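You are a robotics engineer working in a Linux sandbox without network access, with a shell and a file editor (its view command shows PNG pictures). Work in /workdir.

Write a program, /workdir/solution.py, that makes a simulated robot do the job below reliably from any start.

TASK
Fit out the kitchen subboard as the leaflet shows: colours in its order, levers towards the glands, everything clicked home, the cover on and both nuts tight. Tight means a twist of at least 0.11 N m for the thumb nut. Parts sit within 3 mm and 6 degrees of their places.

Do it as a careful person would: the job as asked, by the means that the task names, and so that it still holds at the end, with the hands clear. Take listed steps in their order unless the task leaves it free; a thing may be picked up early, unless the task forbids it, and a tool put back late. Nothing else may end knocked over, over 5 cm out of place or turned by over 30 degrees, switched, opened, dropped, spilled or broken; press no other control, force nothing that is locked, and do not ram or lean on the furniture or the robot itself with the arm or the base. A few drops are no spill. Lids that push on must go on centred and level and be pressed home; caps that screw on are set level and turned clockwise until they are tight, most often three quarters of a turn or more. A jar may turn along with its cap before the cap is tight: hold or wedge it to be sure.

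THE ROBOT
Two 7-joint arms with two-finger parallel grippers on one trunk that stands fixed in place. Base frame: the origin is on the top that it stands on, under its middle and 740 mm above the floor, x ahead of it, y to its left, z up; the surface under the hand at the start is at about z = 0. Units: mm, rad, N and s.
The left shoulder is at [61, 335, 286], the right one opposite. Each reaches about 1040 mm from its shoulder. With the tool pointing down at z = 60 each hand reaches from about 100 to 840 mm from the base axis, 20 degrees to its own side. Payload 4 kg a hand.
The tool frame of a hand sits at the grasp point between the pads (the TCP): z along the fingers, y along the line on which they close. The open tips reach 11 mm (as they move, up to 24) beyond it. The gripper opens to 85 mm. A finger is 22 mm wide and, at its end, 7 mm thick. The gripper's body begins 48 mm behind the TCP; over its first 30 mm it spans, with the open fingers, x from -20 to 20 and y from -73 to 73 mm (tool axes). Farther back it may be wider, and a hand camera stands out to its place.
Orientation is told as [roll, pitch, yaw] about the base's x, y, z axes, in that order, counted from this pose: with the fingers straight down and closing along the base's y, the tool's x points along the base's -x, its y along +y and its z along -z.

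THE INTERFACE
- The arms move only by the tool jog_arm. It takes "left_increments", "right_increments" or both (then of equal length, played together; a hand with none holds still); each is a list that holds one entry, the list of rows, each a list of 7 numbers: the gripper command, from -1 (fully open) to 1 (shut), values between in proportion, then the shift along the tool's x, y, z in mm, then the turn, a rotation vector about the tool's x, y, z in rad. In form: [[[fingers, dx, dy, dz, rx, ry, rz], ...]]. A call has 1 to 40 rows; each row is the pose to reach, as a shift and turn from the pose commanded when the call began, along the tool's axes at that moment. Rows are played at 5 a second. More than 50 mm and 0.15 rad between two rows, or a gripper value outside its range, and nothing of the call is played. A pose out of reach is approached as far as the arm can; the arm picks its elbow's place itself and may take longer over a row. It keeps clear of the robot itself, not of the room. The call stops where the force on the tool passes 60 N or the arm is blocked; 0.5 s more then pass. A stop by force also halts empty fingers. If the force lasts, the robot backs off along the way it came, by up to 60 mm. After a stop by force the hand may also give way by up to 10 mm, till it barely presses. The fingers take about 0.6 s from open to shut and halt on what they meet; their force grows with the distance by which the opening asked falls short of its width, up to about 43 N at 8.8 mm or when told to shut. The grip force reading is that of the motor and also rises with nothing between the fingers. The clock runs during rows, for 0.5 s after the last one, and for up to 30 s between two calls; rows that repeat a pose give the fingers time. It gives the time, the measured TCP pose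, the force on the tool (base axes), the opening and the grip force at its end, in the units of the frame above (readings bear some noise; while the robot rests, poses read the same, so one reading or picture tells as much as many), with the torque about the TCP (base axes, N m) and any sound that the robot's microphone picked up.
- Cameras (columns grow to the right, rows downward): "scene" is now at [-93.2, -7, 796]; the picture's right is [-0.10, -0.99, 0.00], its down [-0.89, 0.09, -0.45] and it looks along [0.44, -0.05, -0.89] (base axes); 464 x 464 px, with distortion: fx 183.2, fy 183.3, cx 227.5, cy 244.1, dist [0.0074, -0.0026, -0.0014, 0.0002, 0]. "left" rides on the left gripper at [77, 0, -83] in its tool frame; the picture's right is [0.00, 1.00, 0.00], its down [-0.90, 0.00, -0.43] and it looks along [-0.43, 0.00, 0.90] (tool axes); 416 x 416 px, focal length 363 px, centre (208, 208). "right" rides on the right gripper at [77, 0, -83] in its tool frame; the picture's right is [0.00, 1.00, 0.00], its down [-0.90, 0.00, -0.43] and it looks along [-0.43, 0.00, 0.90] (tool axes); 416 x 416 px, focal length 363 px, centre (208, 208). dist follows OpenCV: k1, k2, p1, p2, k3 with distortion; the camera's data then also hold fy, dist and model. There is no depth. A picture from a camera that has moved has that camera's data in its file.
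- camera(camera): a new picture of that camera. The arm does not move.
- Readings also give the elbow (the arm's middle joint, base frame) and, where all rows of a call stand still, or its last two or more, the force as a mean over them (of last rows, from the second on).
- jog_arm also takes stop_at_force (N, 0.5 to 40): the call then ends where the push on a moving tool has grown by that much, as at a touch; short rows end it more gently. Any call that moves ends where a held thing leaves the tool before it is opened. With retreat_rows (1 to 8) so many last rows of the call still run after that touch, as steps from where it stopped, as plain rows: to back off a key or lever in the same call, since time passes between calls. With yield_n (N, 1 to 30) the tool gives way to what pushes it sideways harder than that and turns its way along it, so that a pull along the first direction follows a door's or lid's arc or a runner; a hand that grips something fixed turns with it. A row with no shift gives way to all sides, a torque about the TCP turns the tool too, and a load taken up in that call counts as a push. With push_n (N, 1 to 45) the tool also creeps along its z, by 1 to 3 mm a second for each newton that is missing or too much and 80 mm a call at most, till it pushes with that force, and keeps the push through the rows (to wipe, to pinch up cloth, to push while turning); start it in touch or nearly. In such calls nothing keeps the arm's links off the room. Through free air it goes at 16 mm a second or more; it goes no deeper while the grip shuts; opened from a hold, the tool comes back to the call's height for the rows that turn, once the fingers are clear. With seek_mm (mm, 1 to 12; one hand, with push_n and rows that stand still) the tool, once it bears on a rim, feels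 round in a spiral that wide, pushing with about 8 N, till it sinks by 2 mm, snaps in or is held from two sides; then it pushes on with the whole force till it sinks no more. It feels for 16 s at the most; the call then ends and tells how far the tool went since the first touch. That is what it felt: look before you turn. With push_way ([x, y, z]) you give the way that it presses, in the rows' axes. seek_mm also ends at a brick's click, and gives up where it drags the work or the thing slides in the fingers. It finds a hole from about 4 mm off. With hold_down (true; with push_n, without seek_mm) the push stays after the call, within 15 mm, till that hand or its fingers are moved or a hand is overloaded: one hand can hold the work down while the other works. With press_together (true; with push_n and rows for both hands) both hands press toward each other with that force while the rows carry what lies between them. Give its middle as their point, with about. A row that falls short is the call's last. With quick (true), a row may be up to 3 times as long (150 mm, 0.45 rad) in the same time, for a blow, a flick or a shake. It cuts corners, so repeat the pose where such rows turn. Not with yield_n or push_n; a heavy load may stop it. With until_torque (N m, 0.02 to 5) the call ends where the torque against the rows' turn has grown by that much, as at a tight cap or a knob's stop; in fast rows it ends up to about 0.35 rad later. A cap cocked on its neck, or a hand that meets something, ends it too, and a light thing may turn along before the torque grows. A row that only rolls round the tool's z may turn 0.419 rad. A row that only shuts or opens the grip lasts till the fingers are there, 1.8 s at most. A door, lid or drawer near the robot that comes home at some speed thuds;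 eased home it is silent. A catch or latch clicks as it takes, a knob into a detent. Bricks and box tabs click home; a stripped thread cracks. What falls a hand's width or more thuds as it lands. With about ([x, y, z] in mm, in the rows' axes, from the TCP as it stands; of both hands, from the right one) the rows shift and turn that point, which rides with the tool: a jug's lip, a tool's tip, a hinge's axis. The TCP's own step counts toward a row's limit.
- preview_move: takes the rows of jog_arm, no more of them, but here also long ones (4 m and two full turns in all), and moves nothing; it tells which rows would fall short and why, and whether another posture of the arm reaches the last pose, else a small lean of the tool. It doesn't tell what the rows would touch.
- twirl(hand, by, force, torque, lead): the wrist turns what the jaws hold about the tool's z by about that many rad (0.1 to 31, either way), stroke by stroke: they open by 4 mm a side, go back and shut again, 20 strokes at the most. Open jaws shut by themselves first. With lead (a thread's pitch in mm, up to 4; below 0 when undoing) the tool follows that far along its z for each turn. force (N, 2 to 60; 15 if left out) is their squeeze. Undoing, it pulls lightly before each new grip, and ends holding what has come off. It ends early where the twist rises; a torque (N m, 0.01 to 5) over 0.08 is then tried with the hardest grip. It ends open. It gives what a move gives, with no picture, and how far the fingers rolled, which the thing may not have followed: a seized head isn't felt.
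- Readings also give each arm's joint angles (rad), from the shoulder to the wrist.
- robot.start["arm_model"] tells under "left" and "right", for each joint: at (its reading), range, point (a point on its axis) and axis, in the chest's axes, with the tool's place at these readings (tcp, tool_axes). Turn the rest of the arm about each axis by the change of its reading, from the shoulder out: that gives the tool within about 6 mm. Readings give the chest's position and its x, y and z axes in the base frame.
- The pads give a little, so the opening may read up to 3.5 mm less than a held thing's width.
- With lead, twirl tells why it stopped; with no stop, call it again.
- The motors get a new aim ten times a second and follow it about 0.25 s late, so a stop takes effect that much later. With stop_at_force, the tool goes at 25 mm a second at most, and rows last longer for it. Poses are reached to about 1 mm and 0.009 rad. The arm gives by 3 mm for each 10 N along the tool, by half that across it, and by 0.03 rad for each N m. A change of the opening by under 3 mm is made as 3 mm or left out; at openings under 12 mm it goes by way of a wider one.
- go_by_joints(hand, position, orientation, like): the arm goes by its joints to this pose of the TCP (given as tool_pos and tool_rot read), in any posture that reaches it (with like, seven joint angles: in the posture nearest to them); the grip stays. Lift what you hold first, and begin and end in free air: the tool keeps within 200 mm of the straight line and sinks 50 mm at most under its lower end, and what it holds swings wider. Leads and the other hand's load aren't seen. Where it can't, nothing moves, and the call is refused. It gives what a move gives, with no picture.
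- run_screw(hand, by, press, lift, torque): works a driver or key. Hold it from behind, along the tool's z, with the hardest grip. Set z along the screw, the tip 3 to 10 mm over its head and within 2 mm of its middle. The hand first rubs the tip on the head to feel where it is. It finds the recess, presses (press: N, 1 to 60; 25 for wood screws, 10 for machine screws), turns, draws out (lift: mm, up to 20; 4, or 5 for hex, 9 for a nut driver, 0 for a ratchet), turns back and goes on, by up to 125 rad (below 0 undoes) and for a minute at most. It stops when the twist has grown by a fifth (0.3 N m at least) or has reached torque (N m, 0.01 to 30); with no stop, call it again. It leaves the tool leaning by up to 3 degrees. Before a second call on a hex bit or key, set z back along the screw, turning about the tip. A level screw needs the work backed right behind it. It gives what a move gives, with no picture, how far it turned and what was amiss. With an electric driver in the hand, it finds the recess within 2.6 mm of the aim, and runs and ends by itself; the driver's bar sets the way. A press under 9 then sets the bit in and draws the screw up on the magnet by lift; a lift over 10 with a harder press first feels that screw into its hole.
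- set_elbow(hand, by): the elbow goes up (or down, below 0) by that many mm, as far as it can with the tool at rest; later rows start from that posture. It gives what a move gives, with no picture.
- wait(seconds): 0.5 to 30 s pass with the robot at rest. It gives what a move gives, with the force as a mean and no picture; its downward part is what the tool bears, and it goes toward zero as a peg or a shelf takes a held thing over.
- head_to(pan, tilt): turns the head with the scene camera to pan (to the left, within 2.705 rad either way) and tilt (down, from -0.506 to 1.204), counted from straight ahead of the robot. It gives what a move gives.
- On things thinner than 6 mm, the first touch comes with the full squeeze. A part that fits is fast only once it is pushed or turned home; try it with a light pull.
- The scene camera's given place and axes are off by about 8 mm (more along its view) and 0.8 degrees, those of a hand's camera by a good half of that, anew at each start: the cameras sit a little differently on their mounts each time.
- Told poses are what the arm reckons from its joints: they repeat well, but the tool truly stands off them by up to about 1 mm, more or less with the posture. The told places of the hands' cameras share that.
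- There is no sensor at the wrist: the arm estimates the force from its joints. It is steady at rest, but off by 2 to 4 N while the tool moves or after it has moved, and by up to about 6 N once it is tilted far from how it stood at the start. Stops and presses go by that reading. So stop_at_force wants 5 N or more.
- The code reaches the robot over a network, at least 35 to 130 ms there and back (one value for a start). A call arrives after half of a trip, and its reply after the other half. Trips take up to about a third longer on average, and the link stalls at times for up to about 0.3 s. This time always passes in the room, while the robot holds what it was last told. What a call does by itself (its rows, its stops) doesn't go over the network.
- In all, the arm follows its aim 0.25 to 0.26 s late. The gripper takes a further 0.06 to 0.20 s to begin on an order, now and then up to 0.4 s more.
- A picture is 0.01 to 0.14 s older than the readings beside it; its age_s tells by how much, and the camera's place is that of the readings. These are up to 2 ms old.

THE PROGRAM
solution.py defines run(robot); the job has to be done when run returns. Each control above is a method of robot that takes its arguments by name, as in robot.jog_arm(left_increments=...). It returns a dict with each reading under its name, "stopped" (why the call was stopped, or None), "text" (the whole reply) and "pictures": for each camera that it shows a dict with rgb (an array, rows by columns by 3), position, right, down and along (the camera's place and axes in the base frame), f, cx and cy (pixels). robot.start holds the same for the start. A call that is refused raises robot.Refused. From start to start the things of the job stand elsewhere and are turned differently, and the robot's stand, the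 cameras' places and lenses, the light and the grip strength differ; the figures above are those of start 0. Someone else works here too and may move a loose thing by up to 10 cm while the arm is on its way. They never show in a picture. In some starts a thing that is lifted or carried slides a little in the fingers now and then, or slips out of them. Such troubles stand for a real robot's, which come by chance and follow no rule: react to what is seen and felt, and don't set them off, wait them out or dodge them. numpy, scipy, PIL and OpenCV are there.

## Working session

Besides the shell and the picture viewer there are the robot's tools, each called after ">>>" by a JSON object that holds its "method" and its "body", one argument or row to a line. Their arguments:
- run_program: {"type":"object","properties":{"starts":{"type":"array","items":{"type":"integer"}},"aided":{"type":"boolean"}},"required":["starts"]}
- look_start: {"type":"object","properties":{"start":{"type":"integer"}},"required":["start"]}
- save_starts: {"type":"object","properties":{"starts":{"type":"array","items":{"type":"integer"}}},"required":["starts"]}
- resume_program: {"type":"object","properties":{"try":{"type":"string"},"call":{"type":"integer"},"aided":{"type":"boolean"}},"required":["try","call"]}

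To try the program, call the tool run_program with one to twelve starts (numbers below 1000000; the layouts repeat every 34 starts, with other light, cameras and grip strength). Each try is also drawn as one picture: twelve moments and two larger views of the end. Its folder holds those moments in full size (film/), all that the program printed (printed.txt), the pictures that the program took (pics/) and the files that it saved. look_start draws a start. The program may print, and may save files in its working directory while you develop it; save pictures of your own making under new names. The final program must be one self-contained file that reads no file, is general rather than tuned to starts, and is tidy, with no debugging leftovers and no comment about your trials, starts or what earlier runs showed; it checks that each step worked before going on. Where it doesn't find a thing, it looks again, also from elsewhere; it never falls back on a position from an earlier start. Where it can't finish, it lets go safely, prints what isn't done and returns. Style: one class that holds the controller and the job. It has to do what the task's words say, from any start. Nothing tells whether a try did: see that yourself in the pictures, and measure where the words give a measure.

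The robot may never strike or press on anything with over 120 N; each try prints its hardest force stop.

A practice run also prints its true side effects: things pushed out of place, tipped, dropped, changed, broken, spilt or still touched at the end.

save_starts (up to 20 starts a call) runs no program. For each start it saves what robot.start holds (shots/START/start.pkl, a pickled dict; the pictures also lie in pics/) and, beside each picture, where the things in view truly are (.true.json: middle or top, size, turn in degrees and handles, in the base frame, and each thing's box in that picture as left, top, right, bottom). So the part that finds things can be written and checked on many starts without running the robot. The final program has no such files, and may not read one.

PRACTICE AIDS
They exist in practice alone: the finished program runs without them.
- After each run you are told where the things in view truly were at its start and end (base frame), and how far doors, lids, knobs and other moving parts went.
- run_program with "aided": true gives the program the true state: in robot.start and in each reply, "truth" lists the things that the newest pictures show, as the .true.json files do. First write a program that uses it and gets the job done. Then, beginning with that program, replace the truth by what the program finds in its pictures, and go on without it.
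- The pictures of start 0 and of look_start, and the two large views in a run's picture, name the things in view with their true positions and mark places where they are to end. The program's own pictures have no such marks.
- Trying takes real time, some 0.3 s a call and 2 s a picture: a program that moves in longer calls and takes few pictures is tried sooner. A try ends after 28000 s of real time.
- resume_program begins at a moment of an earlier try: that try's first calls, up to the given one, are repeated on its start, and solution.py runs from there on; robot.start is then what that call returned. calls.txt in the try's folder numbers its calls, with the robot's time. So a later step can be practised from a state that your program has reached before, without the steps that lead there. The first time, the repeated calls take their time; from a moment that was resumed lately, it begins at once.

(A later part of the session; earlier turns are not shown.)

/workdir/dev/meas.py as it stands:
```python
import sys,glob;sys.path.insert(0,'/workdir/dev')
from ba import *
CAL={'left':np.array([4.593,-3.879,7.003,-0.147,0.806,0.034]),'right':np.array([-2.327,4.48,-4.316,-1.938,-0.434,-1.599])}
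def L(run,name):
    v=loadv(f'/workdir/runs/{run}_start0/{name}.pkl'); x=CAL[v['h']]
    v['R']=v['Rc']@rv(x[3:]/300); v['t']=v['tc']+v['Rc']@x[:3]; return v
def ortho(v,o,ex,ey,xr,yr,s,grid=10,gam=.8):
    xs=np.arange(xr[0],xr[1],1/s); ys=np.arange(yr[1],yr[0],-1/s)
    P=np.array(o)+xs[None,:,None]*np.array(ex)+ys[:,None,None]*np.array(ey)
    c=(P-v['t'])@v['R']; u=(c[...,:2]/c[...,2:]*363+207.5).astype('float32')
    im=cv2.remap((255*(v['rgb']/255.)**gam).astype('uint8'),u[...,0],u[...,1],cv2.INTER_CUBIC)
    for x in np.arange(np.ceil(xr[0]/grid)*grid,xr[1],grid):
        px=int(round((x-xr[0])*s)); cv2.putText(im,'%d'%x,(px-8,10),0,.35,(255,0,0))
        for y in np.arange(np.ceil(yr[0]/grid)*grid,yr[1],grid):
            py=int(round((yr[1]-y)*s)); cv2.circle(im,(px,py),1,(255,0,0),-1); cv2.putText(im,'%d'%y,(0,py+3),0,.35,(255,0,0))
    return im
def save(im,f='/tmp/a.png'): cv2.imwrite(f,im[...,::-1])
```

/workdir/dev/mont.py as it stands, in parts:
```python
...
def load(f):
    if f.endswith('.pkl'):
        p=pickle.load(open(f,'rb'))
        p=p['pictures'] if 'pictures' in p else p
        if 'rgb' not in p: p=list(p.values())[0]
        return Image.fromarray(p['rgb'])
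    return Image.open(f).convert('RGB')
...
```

```bash
cd /workdir; cat dev/src/50_motion.py dev/e4.py dev/pfit.py
```

```text
# ------------------------------------------------------------------------------------------- job

class Fitter:
    """The controller and the job."""

    def __init__(self, robot):
        self.robot = robot
        self.reading = dict(robot.start)
        self.arms = {hand: Record(hand=hand, aim=self.tool(hand), mount=NOMINAL_MOUNT, held=None,
                                  opening=min(self.reading[hand + "_gripper_width"], WIDEST_OPENING),
                                  parked=False)
                     for hand in SHOULDERS}
        self.enclosure = self.leaflet = None
        self.things = []

    # ---- readings and moves

    def call(self, control, **arguments):
        reply = getattr(self.robot, control)(**arguments)
        self.reading.update(reply, heard=reply.get("heard") or "")
        return reply

    def tool(self, hand):
        """The measured pose of a hand."""
        tool = pose(self.reading[hand + "_tool_pos"])
        tool[:3, :3] = Rotation.from_euler("xyz", self.reading[hand + "_tool_rot"]).as_matrix()
        return tool @ TOOL_DOWN

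    def follow(self, arm, poses, step=42.0, rest=1, **options):
        """Moves a hand through poses. Returns whether it got to the last one without a stop."""
        rows, last = [], arm.aim
        for target in poses:
            distance, angle = apart(last, target)
            count = max(1, math.ceil(max(distance / step, angle / 0.14)))
            turn = turn_of(inverse(last) @ target)
            for share in np.arange(1, count + 1) / count:
                rows.append(pose(share * (target - last)[:3, 3]) @ last @ pose(turn=share * turn))
            last = target
        rows += [last] * rest
        grip = 1 - 2 * arm.opening / WIDEST_OPENING
        arm.parked = False
        while rows:
            batch = list(itertools.takewhile(lambda row: apart(arm.aim, row)[1] < 2.9, rows[:40]))
            rows = rows[len(batch):]
            steps = [inverse(arm.aim) @ row for row in batch]
            increments = [[grip, *step[:3, 3].tolist(), *turn_of(step).tolist()] for step in steps]
            reply = self.call("jog_arm", **{arm.hand + "_increments": [increments]}, **options)
            tool = self.tool(arm.hand)
            distance, angle = apart(batch[-1], tool)
            if reply["stopped"] or distance > 1.8 or angle > 0.016:
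                arm.aim = tool
            else:
                error = inverse(batch[-1]) @ tool
                arm.aim = batch[-1] @ pose(0.3 * error[:3, 3], 0.3 * turn_of(error))
            if reply["stopped"] or distance > 6 or angle > 0.06:
                return False
        return True

    def obstacles(self, without=None):
        """All that stands on the table, as one body."""
        things = [thing for thing in [self.enclosure, self.leaflet] + self.things
                  if thing and thing is not without and thing.pose is not None]
        return joined([TRUNK] + [placed(thing.pose, thing.shape.body) for thing in things])

    def inside_walls(self, points, margin=0.0):
        local = moved(inverse(self.enclosure.pose), points)
        return local[..., 0].min() > WALL_X + margin and local[..., 1].max() < WALL_Y - margin

    def route(self, arm, goal):
        """Poses that lead a hand and its load round the shoulder to a goal, over all in the way."""
        roll = MIRROR[arm.hand] * self.reading[arm.hand + "_joint angles"][6]
        start = arm_coordinates(arm.hand, arm.aim, roll)
        end = arm_coordinates(arm.hand, goal, posture(arm.hand, goal).roll)
        length = np.linalg.norm((end - start) * ((start[1] + end[1]) / 2, 1, 0, 300, 300, 100))
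        shares = np.linspace(0, 1, int(length / 24) + 2)
        points = hand_model(round(arm.held.width if arm.held else arm.opening)).sparse
        if arm.held:
            points = np.vstack([points, moved(arm.held.pose, arm.held.thing.shape.outline)])
        world, choices = self.obstacles(), []
        for bulge in (0, -80, 80, -180, -320):
            path = start + np.outer(shares, end - start)
            path[:, 1] += bulge * np.sin(math.pi * shares)
            swept = np.array([moved(tool_pose(arm.hand, row), points) for row in path])
            tops = heights(world, swept.reshape(-1, 3), 14).reshape(len(path), -1)
            needed = path[:, 2] + np.maximum((np.maximum(tops, 10) + 6 - swept[..., 2]).max(1), 0)
            needed = np.max([needed, np.r_[needed[1:], 0], np.r_[0, needed[:-1]]], 0)
            path[:, 2] = np.minimum(np.maximum.accumulate(needed), np.maximum.accumulate(needed[::-1])[::-1])
            cost = path[:, 2].max() - max(start[2], end[2]) + 1000 * (not self.inside_walls(swept, -15))
            choices.append((cost + abs(bulge) / 2, path))
            if cost < 90:
                break
        path = min(choices, key=lambda choice: choice[0])[1]
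        poses = [tool_pose(arm.hand, row) for row in path]
        lift, drop = int(path[0, 2] > start[2] + 5), int(path[-1, 2] > end[2] + 5)
        return poses[:1] * 2 * lift + poses[1:] + poses[-1:] * drop + [goal]

    def travel(self, arm, goal):
        """Takes a hand through free air to a pose, with the other arm out of the way."""
        for other in self.arms.values():
            if other is not arm:
                self.park(other)
        return self.swing(arm, goal)

    def swing(self, arm, goal):
        arrived = self.follow(arm, self.route(arm, goal), rest=2)
        return arrived

    def park(self, arm):
        """Folds an arm away to its own side, as far as the walls allow."""
        if arm.parked:
            return
        for bearing in MIRROR[arm.hand] * np.radians(np.arange(95, -40, -15)):
            goal = tool_pose(arm.hand, (bearing, 265, 340, 0, 0, 0))
            if self.inside_walls(moved(goal, hand_model(85).sparse), 20):
                break
        self.swing(arm, goal)
        arm.parked = True

    # ---- looking

    def picture(self, arm):
        """A view from a hand's camera."""
        view = view_of(self.call("camera", camera=arm.hand)["pictures"][arm.hand])
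        view.tool = view.camera @ inverse(NOMINAL_MOUNT)
        view.tool[:3, 3] = self.reading[arm.hand + "_tool_pos"]
        view.camera = view.tool @ arm.mount
        return view

    def viewpoints(self, arm, point, distances, slants=(0.0, 0.25, 0.45), turns=12):
        """Tool poses from which a hand's camera has a point in the middle of its picture."""
        world, points = self.obstacles(), hand_model(85).sparse
        for distance, slant, yaw in itertools.product(distances, slants, np.arange(turns) * math.tau / turns):
            tool = turned(Z, yaw) @ turned(Y, 0.4445 - slant) @ TOOL_DOWN
            camera = tool @ NOMINAL_MOUNT
            tool[:3, 3] = point - distance * camera[:3, 2] - camera[:3, 3]
            stance = posture(arm.hand, tool)
            if stance and stance.ease > 10:
                hand = moved(tool, points)
                if self.inside_walls(hand, 10) and (hand[:, 2] > heights(world, hand, 20) + 10).all():
                    yield tool

    def find_enclosure(self):
        """Draws the arms in, and finds the enclosure and the leaflet with the head camera."""
        for arm in self.arms.values():
            roll = MIRROR[arm.hand] * self.reading[arm.hand + "_joint angles"][6]
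            now = arm_coordinates(arm.hand, arm.aim, roll)
            self.follow(arm, [tool_pose(arm.hand, (now[0], now[1], 380, 0, 0, now[5])),
                              tool_pose(arm.hand, (now[0], 265, 380, 0, 0, now[5]))])
        view = view_of(self.call("camera", camera="scene")["pictures"]["scene"])
        found = spot_enclosure(view)[0]
        choices = [(*spot_leaflet(view, way), way) for way in (found, found @ turned(Z, math.pi))]
        _, leaflet, enclosure = max(choices, key=lambda choice: choice[0])
        self.enclosure, self.leaflet = Record(shape=ENCLOSURE, pose=enclosure), Record(shape=LEAFLET, pose=leaflet)

    def calibration_poses(self, arm, count=7):
        """Views of the enclosure that differ as much as they can, in an order that is quick to visit."""
        middle = moved(self.enclosure.pose, 20 * Z)
        world = joined([TRUNK, placed(self.leaflet.pose, LEAFLET.body)])
        choices = []
        for tool in self.viewpoints(arm, middle, (270, 370), (-0.25, 0.0, 0.25, 0.45, 0.7), 16):
            camera = tool @ NOMINAL_MOUNT
            if tool[2, 3] > 150 and cast(world, camera[:3, 3], camera[:3, 2][None], 25)[0][0] > math.dist(camera[:3, 3], middle):
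                choices.append(tool)
        traits = np.array([np.r_[tool[:3, 0], 1.6 * tool[:3, 2], tool[2, 3] / 200] for tool in choices])
        chosen = [int(np.argmin([tool[2, 2] for tool in choices]))]
        while len(chosen) < min(count, len(choices)):
            chosen.append(int(np.linalg.norm(traits[:, None] - traits[chosen], axis=2).min(1).argmax()))
        return self.in_order(arm, [choices[k] for k in chosen])

    def in_order(self, arm, tools):
        """Tool poses sorted so that each is the nearest to the one before."""
        ordered, last = [], arm.aim
        left = list(tools)
        while left:
            last = left.pop(int(np.argmin([self.effort(arm, last, tool) for tool in left])))
            ordered.append(last)
        return ordered

    def effort(self, arm, start, goal):
        """About how many seconds a move takes."""
        first, second = (arm_coordinates(arm.hand, tool, 0.0) for tool in (start, goal))
        return np.linalg.norm((second - first) * (2, 0.005, 0.005, 1.4, 1.4, 1.4))

    def survey_poses(self, lens, looks=2):
        """Views, by hand, that between them show each spot of the table twice."""
        cells = moved(self.enclosure.pose, grid(np.arange(-660, 661, 40), np.arange(-380, 421, 40), [15]))
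        world = joined([TRUNK, placed(self.leaflet.pose, LEAFLET.body)])
        choices = []
        for arm in self.arms.values():
            for point in moved(self.enclosure.pose, grid(np.linspace(-560, 560, 9), np.linspace(-300, 340, 5), [0])):
                for tool in self.viewpoints(arm, point, (440,), (0.05, 0.35), 8):
                    camera = tool @ NOMINAL_MOUNT
                    pixels = projected(lens, cells, camera)
                    rays = cells - camera[:3, 3]
                    ranges = np.linalg.norm(rays, axis=1)
                    seen = within(lens, pixels, 25) & (pixels[:, 1] < 290) & (-rays[:, 2] > 0.76 * ranges)
                    seen[seen] = cast(world, camera[:3, 3], (rays / ranges[:, None])[seen], 6)[0] > ranges[seen]
                    choices.append((arm.hand, tool, seen))
        shown = np.array([seen for _, _, seen in choices], float)
        places = np.array([moved(tool, NOMINAL_MOUNT[:3, 3]) for _, tool, _ in choices])
        counts, chosen = np.zeros(len(cells)), []
        while True:
            gains = shown @ np.where(counts == 0, 1.0, 0.4 * (counts < looks))
            for k in chosen:
                gains[np.linalg.norm(places - places[k], axis=1) < 110] = 0
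            if gains.max() < 6:
                break
            chosen.append(int(gains.argmax()))
            counts += shown[chosen[-1]]
        return {hand: [choices[k][1] for k in chosen if choices[k][0] == hand] for hand in self.arms}


import pickle,time
class Dbg(Fitter):
    n=0
    def call(self,control,**a):
        r=super().call(control,**a); self.last=r; return r
    def shot(self,arm,tool,tag):
        ok=self.travel(arm,tool); st=posture(arm.hand,tool); stop=self.last['stopped']
        v=self.picture(arm)
        print(tag,arm.hand,ok,stop,self.reading['clock'],tool[:3,3].round(),np.round(apart(tool,self.tool(arm.hand)),3),'elbow',round(math.dist(st.elbow,self.reading[arm.hand+'_elbow'])),np.round(st.angles,1),np.round(self.reading[arm.hand+'_joint angles'],1),file=self.log,flush=True)
        pickle.dump({k:v for k,v in self.reading.items() if k!='text'},open('v%02d_%s.pkl'%(self.n,tag),'wb')); self.n+=1
        return v
def run(robot):
    t=time.time()
    f=Dbg(robot); f.log=open('log.txt','w'); f.find_enclosure()
    pickle.dump(dict(f.reading,enc=f.enclosure.pose,leaf=f.leaflet.pose),open('scene.pkl','wb'))
    lens=view_of(robot.start['pictures']['left'])
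    plan=f.survey_poses(lens)
    for h in('right','left'):
        arm=f.arms[h]
        for tool in f.calibration_poses(arm): f.shot(arm,tool,'cal')
        for tool in f.in_order(arm,plan[h]): f.shot(arm,tool,'sur')
    print('views',f.n,'real',round(time.time()-t))
# parametric edge fitting (development only)
import sys;sys.path.insert(0,'/workdir/dev')
from meas import *
def ext(poly,z0,z1,mat,axis=2):
    poly=np.array(poly,float); n=len(poly)
    V=np.r_[np.c_[poly,np.full(n,z0)],np.c_[poly,np.full(n,z1)]]
    V=V[:,{2:[0,1,2],0:[2,0,1],1:[0,2,1]}[axis]]
    E=[(i,(i+1)%n) for i in range(n)]+[(n+i,n+(i+1)%n) for i in range(n)]+[(i,n+i) for i in range(n)]
    F=[(0,1,2),(n,n+1,n+2)]+[(i,(i+1)%n,n+i) for i in range(n)]
    N=np.array([np.cross(V[b]-V[a],V[c]-V[a]) for a,b,c in F]); N/=np.linalg.norm(N,axis=1)[:,None]
    c=(N*V[[f[0] for f in F]]).sum(1); s=np.sign(c-N@V.mean(0))
    return dict(V=V,E=np.array(E),N=N*s[:,None],c=c*s,mat=mat,round=n>8)
def box(x0,x1,y0,y1,z0,z1,mat='a'): return ext([(x0,y0),(x1,y0),(x1,y1),(x0,y1)],z0,z1,mat)
def cyl(x,y,r,z0,z1,mat='a',n=20): a=np.arange(n)*2*np.pi/n; return ext(np.c_[x+r*np.cos(a),y+r*np.sin(a)],z0,z1,mat)
def cast(S,o,d):
    N=np.vstack([s['N'] for s in S]); c=np.concatenate([s['c'] for s in S]); st=np.cumsum([0]+[len(s['c']) for s in S])[:-1]
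    den=d@N.T; den[abs(den)<1e-9]=1e-9; t=(c-N@o)/den
    ti=np.where(den<0,t,-1e9); a=np.maximum.reduceat(ti,st,axis=1); b=np.minimum.reduceat(np.where(den>0,t,1e9),st,axis=1)
    a=np.where((a<b)&(a>0),a,1e6); k=a.argmin(1); dep=a.min(1)
    pl=np.abs(ti-dep[:,None]).argmin(1)
    return dep,np.where(dep<1e5,k,-1),N[pl]
def edges(S): return np.vstack([s['V'][s['E'][:,0]] for s in S]),np.vstack([s['V'][s['E'][:,1]] for s in S]),np.concatenate([np.full(len(s['E']),i) for i,s in enumerate(S)])
def proj(P,R,t): c=(P-t)@R; return c[:,:2]/c[:,2:]*363+207.5,c[:,2]
def samples(S,R,t,sp=3):
    A,B,own=edges(S); n=np.maximum(1,(np.linalg.norm(B-A,axis=1)/sp).astype(int))
    e=np.repeat(np.arange(len(A)),n); f=np.concatenate([(np.arange(k)+.5)/k for k in n])
    P=A[e]+(B-A)[e]*f[:,None]; u,z=proj(P,R,t); u2,_=proj(P+.01*(B-A)[e]/np.linalg.norm((B-A)[e],axis=1)[:,None],R,t)
    d=u2-u; ln=np.linalg.norm(d,axis=1); d/=ln[:,None]+1e-12; nn=np.c_[-d[:,1],d[:,0]]
    ok=(u>5).all(1)&(u<410).all(1)&(z>20)&(ln*z/363/.01>.3)&~((u[:,1]>270)&((u[:,0]<110)|(u[:,0]>320)))
    e,f,u,z,nn=e[ok],f[ok],u[ok],z[ok],nn[ok]
    r=[cast(S,t,np.c_[(u+s*.3*nn-207.5)/363,np.ones(len(u))]@R.T) for s in(-1,1)]
    mats=np.array([s['mat'] for s in S]+['-'])
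    near=np.minimum(r[0][0],r[1][0])
    ok=(abs(near-z)<1.2)&((mats[r[0][1]]!=mats[r[1][1]])|((r[0][2]*r[1][2]).sum(1)<.8)|(abs(r[0][0]-r[1][0])>3))
    return e[ok],f[ok],u[ok],nn[ok]
def search(v,u,nn,R):
    if 'img' not in v:
        im=cv2.cvtColor(v['rgb'].astype('float32')/255,cv2.COLOR_RGB2Lab); im[...,1:]*=2; v['img']=im
    s=np.arange(-R-1,R+1.01,.25); tg=np.c_[nn[:,1],-nn[:,0]]; pr=0
    for k in(-1,0,1):
        q=(u[:,None]+s[None,:,None]*nn[:,None]+k*tg[:,None]).astype('float32')
        pr=pr+cv2.remap(v['img'],q[...,0],q[...,1],cv2.INTER_CUBIC)/3
    g=np.linalg.norm(pr[:,4:]-pr[:,:-4],axis=2); s=s[2:-2]
    pk=(g[:,1:-1]>=g[:,:-2])&(g[:,1:-1]>g[:,2:]); sc=np.where(pk,np.sqrt(g[:,1:-1])*np.exp(-.5*(s[1:-1]/R*1.5)**2),0)
    i=sc.argmax(1)+1; j=np.arange(len(u)); a,b,c=g[j,i-1],g[j,i],g[j,i+1]
    return s[i]+.25*.5*(a-c)/np.minimum(a-2*b+c,-1e-6),np.where(sc.max(1)>0,b,0)
def objR(P): return Rz(np.radians(P.get('yaw',0)))@Ry(np.radians(P.get('ry',0)))@Rx(np.radians(P.get('rx',0))),np.array([P.get('X',0),P.get('Y',0),P.get('Z',0)])
def vcam(v,P,i):
    x=CAL[v['h']]+np.array([P.get(v['h'][0]+'c%d'%k,0) for k in range(6)])
    R=v['Rc']@rv(x[3:]/300); t=v['tc']+v['Rc']@x[:3]+np.array([P.get(v['h'][0]+'o%d'%k,0) for k in range(3)])+np.array([P.get('v%d_%d'%(i,k),0) for k in range(3)])
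    Ro,to=objR(P); return Ro.T@R,Ro.T@(t-to)
def fit(model,P,free,V,radii=(4,3,2,2,1.5,1.5),sp=3,perview=True,ming=3):
    P=dict(P); free=list(free); pri={k:.3 for k in free}
    if perview:
        for i in range(len(V)):
            for k in range(3): P['v%d_%d'%(i,k)]=0; free.append('v%d_%d'%(i,k)); pri[free[-1]]=30
    for k in free: P.setdefault(k,0.)
    P0=dict(P)
    for R in radii:
        S=model(P); D=[]
        for i,v in enumerate(V):
            e,f,u,nn=samples(S,*vcam(v,P,i),sp)
            if len(e)==0: continue
            off,g=search(v,u,nn,R); k=g>ming
            D.append((i,e[k],f[k],(u[k]*nn[k]).sum(1)+off[k],nn[k],np.minimum(g[k],15)/15))
        def res(P):
            A,B,_=edges(model(P)); return np.concatenate([(proj(A[e]+(B-A)[e]*f[:,None],*vcam(V[i],P,i))[0]*nn).sum(1)-tg for i,e,f,tg,nn,w in D])
        w0=np.concatenate([d[5] for d in D]); r=res(P); J=np.array([(res(dict(P,**{k:P[k]+.01}))-r)/.01 for k in free]).T
        dx=np.zeros(len(free)); pw=np.array([pri[k] for k in free]); x0=np.array([P[k]-P0[k] for k in free])
        for _ in range(6):
            w=w0/(1+((r+J@dx)/(R*.25))**2); H=J.T@(J*w[:,None])+np.diag(pw*.3); dx=-np.linalg.solve(H,J.T@(w*r)+pw*.3*(x0*(pw>1)))
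        for k,d in zip(free,dx): P[k]+=d
    sd=np.sqrt(np.diag(np.linalg.inv(H)))*.5
    print('n',len(r),'med',np.median(abs(r+J@dx)).round(3),' '.join('%s=%.2f(%.2f)'%(k,P[k],s) for k,s in zip(free,sd) if k[0]!='v' or '_' not in k))
    if perview: print('view offsets sd',np.std([[P['v%d_%d'%(i,k)] for k in range(3)] for i in range(len(V))],axis=0))
    return P
def draw(model,P,V,idx,cols=2,S=900,c=208,f='/tmp/a.png',sp=1.5):
    out=[]
    for i in idx:
        v=V[i]; s=S/(2*c); e,ff,u,nn=samples(model(P),*vcam(v,P,i),sp)
        ce=np.array([208,208]) if c==208 else np.clip(u.mean(0).astype(int),c,416-c)
        im=cv2.resize((255*(v['rgb']/255.)**.75).astype('uint8')[ce[1]-c:ce[1]+c,ce[0]-c:ce[0]+c],(S,S),interpolation=cv2.INTER_CUBIC)
        for p in ((u+.5-(ce-c))*s-.5): cv2.circle(im,(int(p[0]*16),int(p[1]*16)),12,(255,0,0),-1,cv2.LINE_AA,4)
        out.append(im[::-1,::-1])
    while len(out)%cols: out.append(out[0]*0)
    save(np.vstack([np.hstack(out[k:k+cols]) for k in range(0,len(out),cols)]),f)
```

```bash
cd /workdir; ls runs; ls runs/013_start1 | head -50; cat dev/mont.py; cat runs/013_start1/log.txt | cut -c1-200 | head -45
```

```text
002_start1
003_start0
004_start0
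005_start0
006_start0
007_start0
008_start0
009_start0
010_start0
011_start0
012_start0
012_start1
012_start3
012_start5
013_start1
013_start10
013_start12
013_start13
013_start15
013_start17
013_start18
013_start2
013_start5
013_start6
013_start8
013_start9
calls.txt
film
film.png
log.txt
pics
printed.txt
scene.pkl
solution.py
v00_cal.pkl
v01_cal.pkl
v02_cal.pkl
v03_cal.pkl
v04_cal.pkl
v05_cal.pkl
v06_cal.pkl
v07_sur.pkl
v08_sur.pkl
v09_sur.pkl
v10_sur.pkl
v11_sur.pkl
v12_sur.pkl
v13_sur.pkl
v14_sur.pkl
v15_sur.pkl
v16_sur.pkl
v17_sur.pkl
v18_sur.pkl
v19_cal.pkl
v20_cal.pkl
v21_cal.pkl
v22_cal.pkl
v23_cal.pkl
v24_cal.pkl
v25_cal.pkl
v26_sur.pkl
v27_sur.pkl
v28_sur.pkl
v29_sur.pkl
v30_sur.pkl
v31_sur.pkl
v32_sur.pkl
v33_sur.pkl
v34_sur.pkl
v35_sur.pkl
v36_sur.pkl
v37_sur.pkl
import sys,pickle,glob,os
from PIL import Image,ImageDraw
import numpy as np
def load(f):
    if f.endswith('.pkl'):
        p=pickle.load(open(f,'rb'))
        p=p['pictures'] if 'pictures' in p else p
        if 'rgb' not in p: p=list(p.values())[0]
        return Image.fromarray(p['rgb'])
    return Image.open(f).convert('RGB')
# usage: mont.py cols size rot files...
cols=int(sys.argv[1]); S=int(sys.argv[2]); rot=int(sys.argv[3]); fs=sys.argv[4:]
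rows=(len(fs)+cols-1)//cols
im=Image.new('RGB',(cols*S,rows*S))
for i,f in enumerate(fs):
    a=load(f).rotate(rot); a=a.resize((S,int(S*a.height/a.width)),Image.LANCZOS)
    ImageDraw.Draw(a).text((3,3),os.path.basename(f),fill=(255,255,0))
    im.paste(a,((i%cols)*S,(i//cols)*S))
im.save('/tmp/a.png')
cal right True None 18.9 [285. -95. 181.] [0.467 0.003] elbow 128 [0.8 0.2 0.  2.1 0.  0.8 2.3] [-0.   0.4 -1.1  2.1  0.5  0.9  1.8]
cal right True None 24.1 [ 415. -132.  265.] [0.586 0.002] elbow 162 [ 0.2  0.7  0.   1.3 -0.4  1.8  2.6] [-0.2  0.9 -1.   1.3  0.1  1.7  2.1]
cal right True None 28.8 [ 325. -193.  265.] [0.991 0.004] elbow 74 [-0.2  0.1  0.   2.2 -0.7  1.2  2.2] [-1.2  0.2 -1.2  2.2 -0.6  1.   2. ]
cal right True None 35.5 [380.  37. 242.] [0.435 0.004] elbow 79 [0.9 0.7 0.  1.1 0.1 1.6 0.3] [ 0.6  0.7 -0.5  1.2  0.4  1.6  0. ]
cal right True None 40.1 [ 380. -150.  166.] [0.55  0.002] elbow 25 [ 0.3  0.4  0.   1.9 -0.3  1.  -0.9] [ 0.2  0.4 -0.2  1.9 -0.2  1.  -1. ]
cal right True None 45.1 [325. -61. 282.] [0.906 0.003] elbow 3 [ 1.   0.5  0.   1.4  0.2  1.6 -2.6] [ 1.   0.4  0.   1.5  0.2  1.6 -2.6]
cal right True None 50.1 [227. -95. 265.] [0.593 0.002] elbow 5 [ 1.7  0.   0.   2.3  0.8  1.1 -2.1] [ 1.3 -0.  -0.4  2.3  0.8  1.1 -2.1]
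sur right True None 56.5 [648. -95. 333.] [0.51  0.004] elbow 13 [ 0.5  0.5  0.   1.1  0.2  1.1 -0.5] [ 0.4  0.5 -0.1  1.1  0.2  1.1 -0.6]
sur right True None 62.1 [ 653. -643.  333.] [0.377 0.003] elbow 13 [-0.4  0.6  0.   1.   0.2  1.2 -0.4] [-0.4  0.6  0.1  1.   0.1  1.2 -0.3]
sur right True None 64.7 [ 648. -515.  333.] [0.643 0.002] elbow 22 [-0.4  0.5  0.   1.2 -0.2  1.1  0.4] [-0.5  0.5 -0.2  1.2 -0.1  1.1  0.4]
sur right True None 67.5 [ 488. -515.  333.] [1.078 0.002] elbow 12 [-0.5  0.1  0.   1.7 -0.2  1.   0.6] [-0.7  0.1 -0.2  1.7 -0.2  1.   0.6]
sur right True None 70.5 [ 328. -515.  333.] [1.227 0.006] elbow 4 [-0.9 -0.2  0.   2.  -0.3  1.1  1. ] [-0.9 -0.2  0.   2.  -0.3  1.1  1. ]
sur right True None 75.5 [ 653. -247.  333.] [0.297 0.002] elbow 46 [ 0.   0.5  0.   1.2 -0.3  1.2  0.9] [-0.2  0.5 -0.4  1.2 -0.1  1.2  0.7]
sur right True None 81.1 [ 173. -247.  333.] [0.414 0.002] elbow 140 [ 0.1 -0.7  0.   2.2 -0.2  1.3  0.7] [-0.4 -0.7 -0.   2.2 -0.4  1.5  1.1]
sur right True None 84.9 [185.  28. 333.] [0.576 0.005] elbow 79 [ 1.1 -0.1  0.   1.9 -0.2  0.9  0.6] [-0.3 -0.2 -1.1  1.9 -0.5  1.   0.9]
sur right True None 93.8 [ 185. -498.  333.] [0.795 0.003] elbow 241 [-0.3 -0.4  0.   2.2  0.4  1.3 -1.3] [-1.6 -0.6 -0.5  2.1 -0.1  1.2 -0.5]
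sur right True None 98.2 [ 505. -638.  333.] [0.513 0.003] elbow 163 [-0.4  0.4  0.   1.3  0.4  1.3 -1.3] [-3.  -0.6 -2.   1.3 -0.3  1.3 -0.7]
sur right False None 99.8 [ -33. -713.  323.] [459.855   0.716] elbow 357 [-1.8  0.1  0.   1.7  0.1  1.3 -0.6] [-3.1 -0.8 -1.6  1.3 -0.7  1.4 -0.4]
sur right False None 100.9 [   8. -515.  333.] [456.06    1.689] elbow 298 [-2.3 -0.1  0.   2.  -0.3  1.6  2.4] [-3.1 -0.8 -1.6  1.3 -0.7  1.4 -0.4]
cal left True None 107.1 [325.   3. 265.] [0.137 0.003] elbow 56 [ 0.5  0.1  0.   2.1 -1.   0.8  1.8] [-0.3  0.2 -0.8  2.1 -0.8  0.7  1.6]
cal left True None 111.9 [285. -95. 181.] [0.549 0.004] elbow 107 [1.1 0.5 0.  1.6 0.  1.  2. ] [ 0.7  0.6 -0.7  1.6  0.4  1.1  1.7]
cal left True None 117.2 [415. -58. 265.] [0.091 0.005] elbow 106 [ 0.5  0.8  0.   0.9 -0.6  1.8  2.2] [ 0.2  1.  -0.8  0.9 -0.   1.7  1.9]
cal left True None 122.2 [ 380. -150.  166.] [0.752 0.003] elbow 17 [ 1.   1.   0.   0.8 -0.   1.6 -0.2] [ 0.9  1.  -0.1  0.8  0.   1.6 -0.2]
cal left True None 126.8 [380.  37. 242.] [0.331 0.003] elbow 23 [ 0.6  0.3  0.   1.7 -0.3  1.1 -1.6] [ 0.8  0.3  0.3  1.7 -0.4  1.1 -1.5]
cal left True None 133.7 [ 325. -129.  182.] [0.652 0.005] elbow 134 [ 1.2  1.   0.   0.8  0.2  1.8 -2.7] [ 1.5  1.1  1.1  0.9 -0.6  1.9 -2.3]
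cal left False None 134.8 [227. -95. 265.] [133.211   1.588] elbow 299 [ 1.6  0.4  0.   1.7  0.8  1.2 -2. ] [ 1.5  1.1  1.1  0.9 -0.6  1.9 -2.3]
sur left False None 135.8 [333.  33. 333.] [219.378   0.789] elbow 346 [ 1.1  0.3  0.   1.5  0.4  1.5 -2. ] [ 1.5  1.1  1.1  0.9 -0.6  1.9 -2.3]
sur left False None 136.8 [328. -95. 333.] [152.157   1.573] elbow 319 [ 1.2  0.4  0.   1.4  0.4  1.3 -1.3] [ 1.5  1.1  1.1  0.9 -0.6  1.9 -2.3]
sur left False None 137.8 [  8. -95. 333.] [351.881   1.573] elbow 328 [ 2.   0.4  0.   1.4  0.4  1.5 -2. ] [ 1.5  1.1  1.1  0.9 -0.6  1.9 -2.3]
sur left False None 138.9 [  8. 185. 333.] [470.331   1.573] elbow 487 [ 2.4 -0.2  0.   2.   0.3  1.6 -2.5] [ 1.5  1.1  1.1  0.9 -0.6  1.9 -2.3]
sur left False None 139.9 [ -57. -235.  323.] [420.128   1.6  ] elbow 202 [ 1.7  0.7  0.   0.8 -0.1  1.6  1.4] [ 1.5  1.1  1.1  0.9 -0.6  1.9 -2.3]
sur left True None 147.7 [653. 197. 333.] [0.338 0.004] elbow 56 [ 0.1  0.5  0.   1.2 -0.3  1.1  0.8] [ 0.4  0.5  0.5  1.2 -0.6  1.2  1. ]
sur left True None 151.2 [488. 325. 333.] [1.076 0.005] elbow 2 [ 0.   0.   0.   1.8  0.   0.9 -0. ] [ 0.7 -0.   0.7  1.9  0.   0.9 -0. ]
sur left True None 155.0 [563. 523. 323.] [0.802 0.003] elbow 113 [-0.3  0.5  0.   1.2  0.   1.4 -0.5] [ 0.1  0.6  0.9  1.2 -0.5  1.5 -0.1]
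sur left True None 159.6 [185. 547. 323.] [0.514 0.004] elbow 148 [-1.  -0.2  0.   2.   0.1  1.3 -0.6] [ 0.2 -0.4  0.8  2.   0.4  1.4 -1.1]
sur left False stopped in row 23 (left hand): the arm was blocked (upper arm on something outside); the commanded pose is now the measured one 165.6 [345. 342. 333.] [87.491  0.994] elbow 256 [-0.4  0
sur left False stopped in row 5 (left hand): the arm was blocked (upper arm on something outside); the commanded pose is now the measured one 167.3 [665. 383. 323.] [299.184   0.821] elbow 368 [-0.1  
sur left False stopped in row 2 (left hand): the arm was blocked (upper arm on something outside); the commanded pose is now the measured one 168.5 [  8. 465. 333.] [358.047   0.81 ] elbow 320 [-2.5 -
```

View /workdir/start0/pics/000_scene.png

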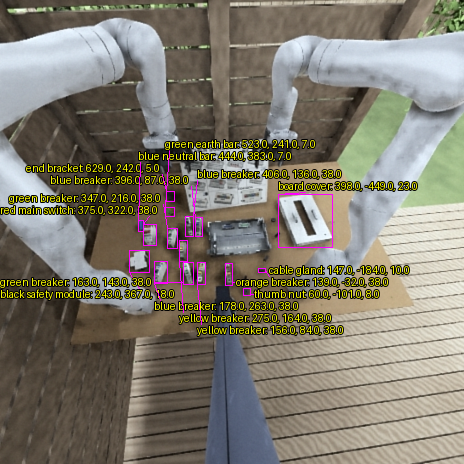

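```bash
cd /workdir; python3 dev/mont.py 4 416 0 runs/013_start1/v{30,33,35}_sur.pkl runs/013_start2/v{28,30,32}_sur.pkl runs/013_start5/v{28,30,32}_sur.pkl runs/013_start9/v{29,31,33}_sur.pkl; python3 - <<'E'
import pickle,glob
for s in (1,9):
    T={}
    for f in sorted(glob.glob(f'runs/013_start{s}/v*.pkl')):
        d=pickle.load(open(f,'rb'))
        for t in d['truth']:
            T[(t['name'],tuple(t.get('middle',t.get('top',[0]))))]=t
    print(len(T))
    for k,t in sorted(T.items()): print({a:b for a,b in t.items() if a!='box'})
    break
E
```

```text
9
{'name': 'black safety module', 'centre': [368.0, 384.0, 18.0], 'size': [36.0, 85.0, 76.0], 'yaw': 132.0, 'tilt': 90, 'foot_top_z': [0.0, 36.0]}
{'name': 'blue breaker', 'centre': [461.0, 171.0, 38.0], 'size': [18.0, 85.0, 76.0], 'yaw': -82.0, 'tilt': 0, 'foot_top_z': [0.0, 76.0]}
{'name': 'board cover', 'centre': [291.0, -455.0, 23.0], 'size': [280.0, 180.0, 46.0], 'yaw': -24.0, 'tilt': 0, 'foot_top_z': [0.0, 46.0]}
{'name': 'cable gland', 'centre': [116.0, 93.0, 10.0], 'size': [28.0, 11.0, 20.0], 'yaw': 38.0, 'tilt': 0, 'foot_top_z': [0.0, 20.0]}
{'name': 'end bracket', 'centre': [30.0, 141.0, 5.0], 'size': [10.0, 52.0, 34.0], 'yaw': 123.0, 'tilt': 90, 'foot_top_z': [0.0, 10.0]}
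{'name': 'green breaker', 'centre': [230.0, 162.0, 38.0], 'size': [18.0, 85.0, 76.0], 'yaw': -90.0, 'tilt': 0, 'foot_top_z': [0.0, 76.0]}
{'name': 'orange breaker', 'centre': [299.0, 113.0, 38.0], 'size': [18.0, 85.0, 76.0], 'yaw': -99.0, 'tilt': 0, 'foot_top_z': [0.0, 76.0]}
{'name': 'red main switch', 'centre': [616.0, 257.0, 18.0], 'size': [36.0, 85.0, 76.0], 'yaw': 165.0, 'tilt': 90, 'foot_top_z': [0.0, 36.0]}
{'name': 'yellow breaker', 'centre': [239.0, 201.0, 38.0], 'size': [18.0, 85.0, 76.0], 'yaw': -83.0, 'tilt': 0, 'foot_top_z': [0.0, 76.0]}
```

View /tmp/a.png

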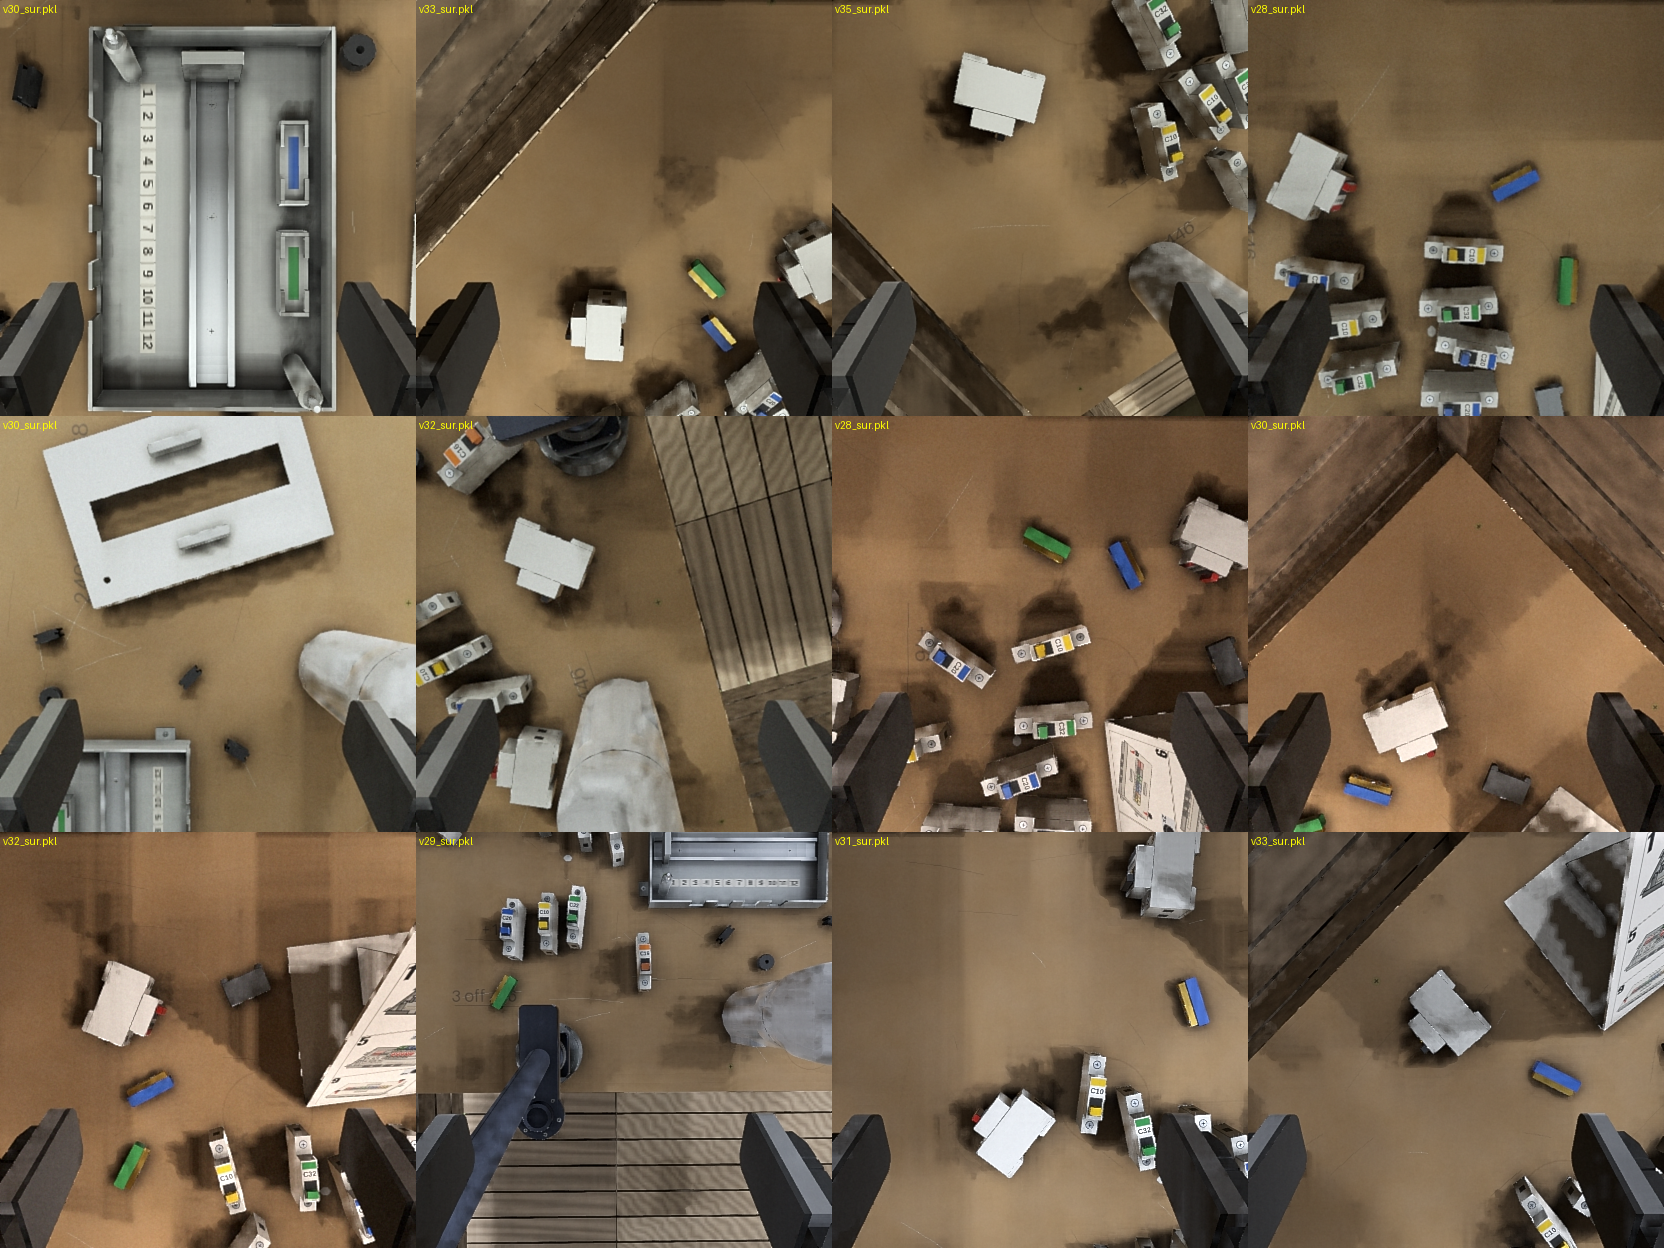

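```bash
cd /workdir; ls runs/013_start1/pics | head -8; python3 - <<'E'
import pickle,glob
for s in (1,):
    for f in sorted(glob.glob(f'runs/013_start{s}/v*.pkl'))[:6]:
        d=pickle.load(open(f,'rb'))
        print(f,len(d['truth']),[t['name'][:8] for t in d['truth']], list(d['pictures']))
print([k for k in d])
E
cat shots/1/pics/*scene*.true.json | head -c 600; cat runs/013_start1/printed.txt | head -c 3000
```

```text
000_left.json
000_left.png
000_right.json
000_right.png
000_scene.json
000_scene.png
003_scene.json
003_scene.png
runs/013_start1/v00_cal.pkl 16 ['cable gl', 'cable gl', 'cable gl', 'cable gl', 'board co', 'red main', 'black sa', 'green br', 'green br', 'blue bre', 'blue bre', 'blue bre', 'orange b', 'yellow b', 'yellow b', 'end brac'] ['right']
runs/013_start1/v01_cal.pkl 16 ['cable gl', 'cable gl', 'cable gl', 'cable gl', 'board co', 'red main', 'black sa', 'green br', 'green br', 'blue bre', 'blue bre', 'blue bre', 'orange b', 'yellow b', 'yellow b', 'end brac'] ['right']
runs/013_start1/v02_cal.pkl 16 ['cable gl', 'cable gl', 'cable gl', 'cable gl', 'board co', 'red main', 'black sa', 'green br', 'green br', 'blue bre', 'blue bre', 'blue bre', 'orange b', 'yellow b', 'yellow b', 'end brac'] ['right']
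runs/013_start1/v03_cal.pkl 16 ['cable gl', 'cable gl', 'cable gl', 'cable gl', 'board co', 'red main', 'black sa', 'green br', 'green br', 'blue bre', 'blue bre', 'blue bre', 'orange b', 'yellow b', 'yellow b', 'end brac'] ['right']
runs/013_start1/v04_cal.pkl 16 ['cable gl', 'cable gl', 'cable gl', 'cable gl', 'board co', 'red main', 'black sa', 'green br', 'green br', 'blue bre', 'blue bre', 'blue bre', 'orange b', 'yellow b', 'yellow b', 'end brac'] ['right']
runs/013_start1/v05_cal.pkl 16 ['cable gl', 'cable gl', 'cable gl', 'cable gl', 'board co', 'red main', 'black sa', 'green br', 'green br', 'blue bre', 'blue bre', 'blue bre', 'orange b', 'yellow b', 'yellow b', 'end brac'] ['right']
['stopped', 'clock', 'left_tool_pos', 'left_tool_rot', 'left_wrist_force', 'left_ft_torque', 'left_gripper_width', 'left_grip_force', 'left_joint angles', 'left_elbow', 'right_tool_pos', 'right_tool_rot', 'right_wrist_force', 'right_ft_torque', 'right_gripper_width', 'right_grip_force', 'right_joint angles', 'right_elbow', 'chest position', 'chest axes', 'head pan, tilt', 'truth', 'pictures', 'arm_model', "left joints allow a turn about the tool's z of", 'heard', "right joints allow a turn about the tool's z of", 'taken', 'left_mean force', 'right_mean force']
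{"time_s": 0.0, "things": [{"name": "cable gland", "centre": [183.0, 2.0, 10.0], "size": [28.0, 11.0, 20.0], "yaw": 79.0, "tilt": 0, "foot_top_z": [0.0, 20.0], "box": [200, 263, 208, 268]}, {"name": "cable gland", "centre": [210.0, 104.0, 10.0], "size": [28.0, 11.0, 20.0], "yaw": 125.0, "tilt": 0, "foot_top_z": [0.0, 20.0], "box": [170, 261, 179, 269]}, {"name": "cable gland", "centre": [152.0, -188.0, 10.0], "size": [28.0, 11.0, 20.0], "yaw": 50.0, "tilt": 0, "foot_top_z": [0.0, 20.0], "box": [254, 259, 263, 267]}, {"name": "cable gland", "centre": [116.0, 93.0, 10.0], "size": [28.0, 11.0, 20views 38 real 145
```

```bash
cd /workdir; python3 - <<'E'
import pickle,glob,json,os
from collections import Counter
for s in (1,2,5,6,8,9,10,12,13,15,17,18):
    T={}
    for f in sorted(glob.glob(f'runs/013_start{s}/v*.pkl')):
        d=pickle.load(open(f,'rb'))
        for t in d['truth']:
            T[(t['name'],tuple(t['centre']))]=t
    n=len(T)
    for f in glob.glob(f'shots/{s}/pics/*.true.json'):
        for t in json.load(open(f))['things']: T[(t['name'],tuple(t['centre']))]=t
    print(s,n,len(T),dict(Counter(k[0] for k in T)))
print(d['taken'])
E
```

```text
1 16 16 {'cable gland': 4, 'board cover': 1, 'red main switch': 1, 'black safety module': 1, 'green breaker': 2, 'blue breaker': 3, 'orange breaker': 1, 'yellow breaker': 2, 'end bracket': 1}
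2 17 17 {'cable gland': 4, 'board cover': 1, 'red main switch': 1, 'black safety module': 1, 'green breaker': 2, 'blue breaker': 3, 'orange breaker': 1, 'yellow breaker': 2, 'end bracket': 1, 'blue neutral bar': 1}
5 17 17 {'cable gland': 4, 'board cover': 1, 'red main switch': 1, 'black safety module': 1, 'green breaker': 2, 'blue breaker': 3, 'orange breaker': 1, 'yellow breaker': 2, 'end bracket': 1, 'blue neutral bar': 1}
6 19 19 {'cable gland': 4, 'board cover': 1, 'red main switch': 1, 'black safety module': 1, 'green breaker': 2, 'blue breaker': 3, 'orange breaker': 1, 'yellow breaker': 2, 'end bracket': 1, 'blue neutral bar': 1, 'green earth bar': 1, 'thumb nut': 1}
8 19 19 {'cable gland': 4, 'board cover': 1, 'red main switch': 1, 'black safety module': 1, 'green breaker': 2, 'blue breaker': 3, 'orange breaker': 1, 'yellow breaker': 2, 'end bracket': 1, 'blue neutral bar': 1, 'green earth bar': 1, 'thumb nut': 1}
9 18 18 {'cable gland': 4, 'board cover': 1, 'red main switch': 1, 'black safety module': 1, 'green breaker': 2, 'blue breaker': 3, 'orange breaker': 1, 'yellow breaker': 2, 'end bracket': 1, 'blue neutral bar': 1, 'green earth bar': 1}
10 16 16 {'cable gland': 4, 'board cover': 1, 'red main switch': 1, 'black safety module': 1, 'green breaker': 2, 'blue breaker': 3, 'orange breaker': 1, 'yellow breaker': 2, 'end bracket': 1}
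12 21 21 {'cable gland': 4, 'board cover': 1, 'red main switch': 1, 'black safety module': 1, 'green breaker': 2, 'blue breaker': 3, 'orange breaker': 1, 'yellow breaker': 2, 'end bracket': 1, 'blue neutral bar': 1, 'green earth bar': 1, 'thumb nut': 2, 'leaflet': 1}
13 20 21 {'cable gland': 4, 'board cover': 1, 'red main switch': 1, 'black safety module': 1, 'green breaker': 2, 'blue breaker': 3, 'orange breaker': 1, 'yellow breaker': 2, 'end bracket': 1, 'blue neutral bar': 1, 'green earth bar': 1, 'thumb nut': 2, 'leaflet': 1}
15 16 16 {'cable gland': 4, 'board cover': 1, 'red main switch': 1, 'black safety module': 1, 'green breaker': 2, 'blue breaker': 3, 'orange breaker': 1, 'yellow breaker': 2, 'end bracket': 1}
17 16 16 {'cable gland': 4, 'board cover': 1, 'red main switch': 1, 'black safety module': 1, 'green breaker': 2, 'blue breaker': 3, 'orange breaker': 1, 'yellow breaker': 2, 'end bracket': 1}
18 18 18 {'cable gland': 4, 'board cover': 1, 'red main switch': 1, 'black safety module': 1, 'green breaker': 2, 'blue breaker': 3, 'orange breaker': 1, 'yellow breaker': 2, 'end bracket': 1, 'blue neutral bar': 1, 'green earth bar': 1}
```

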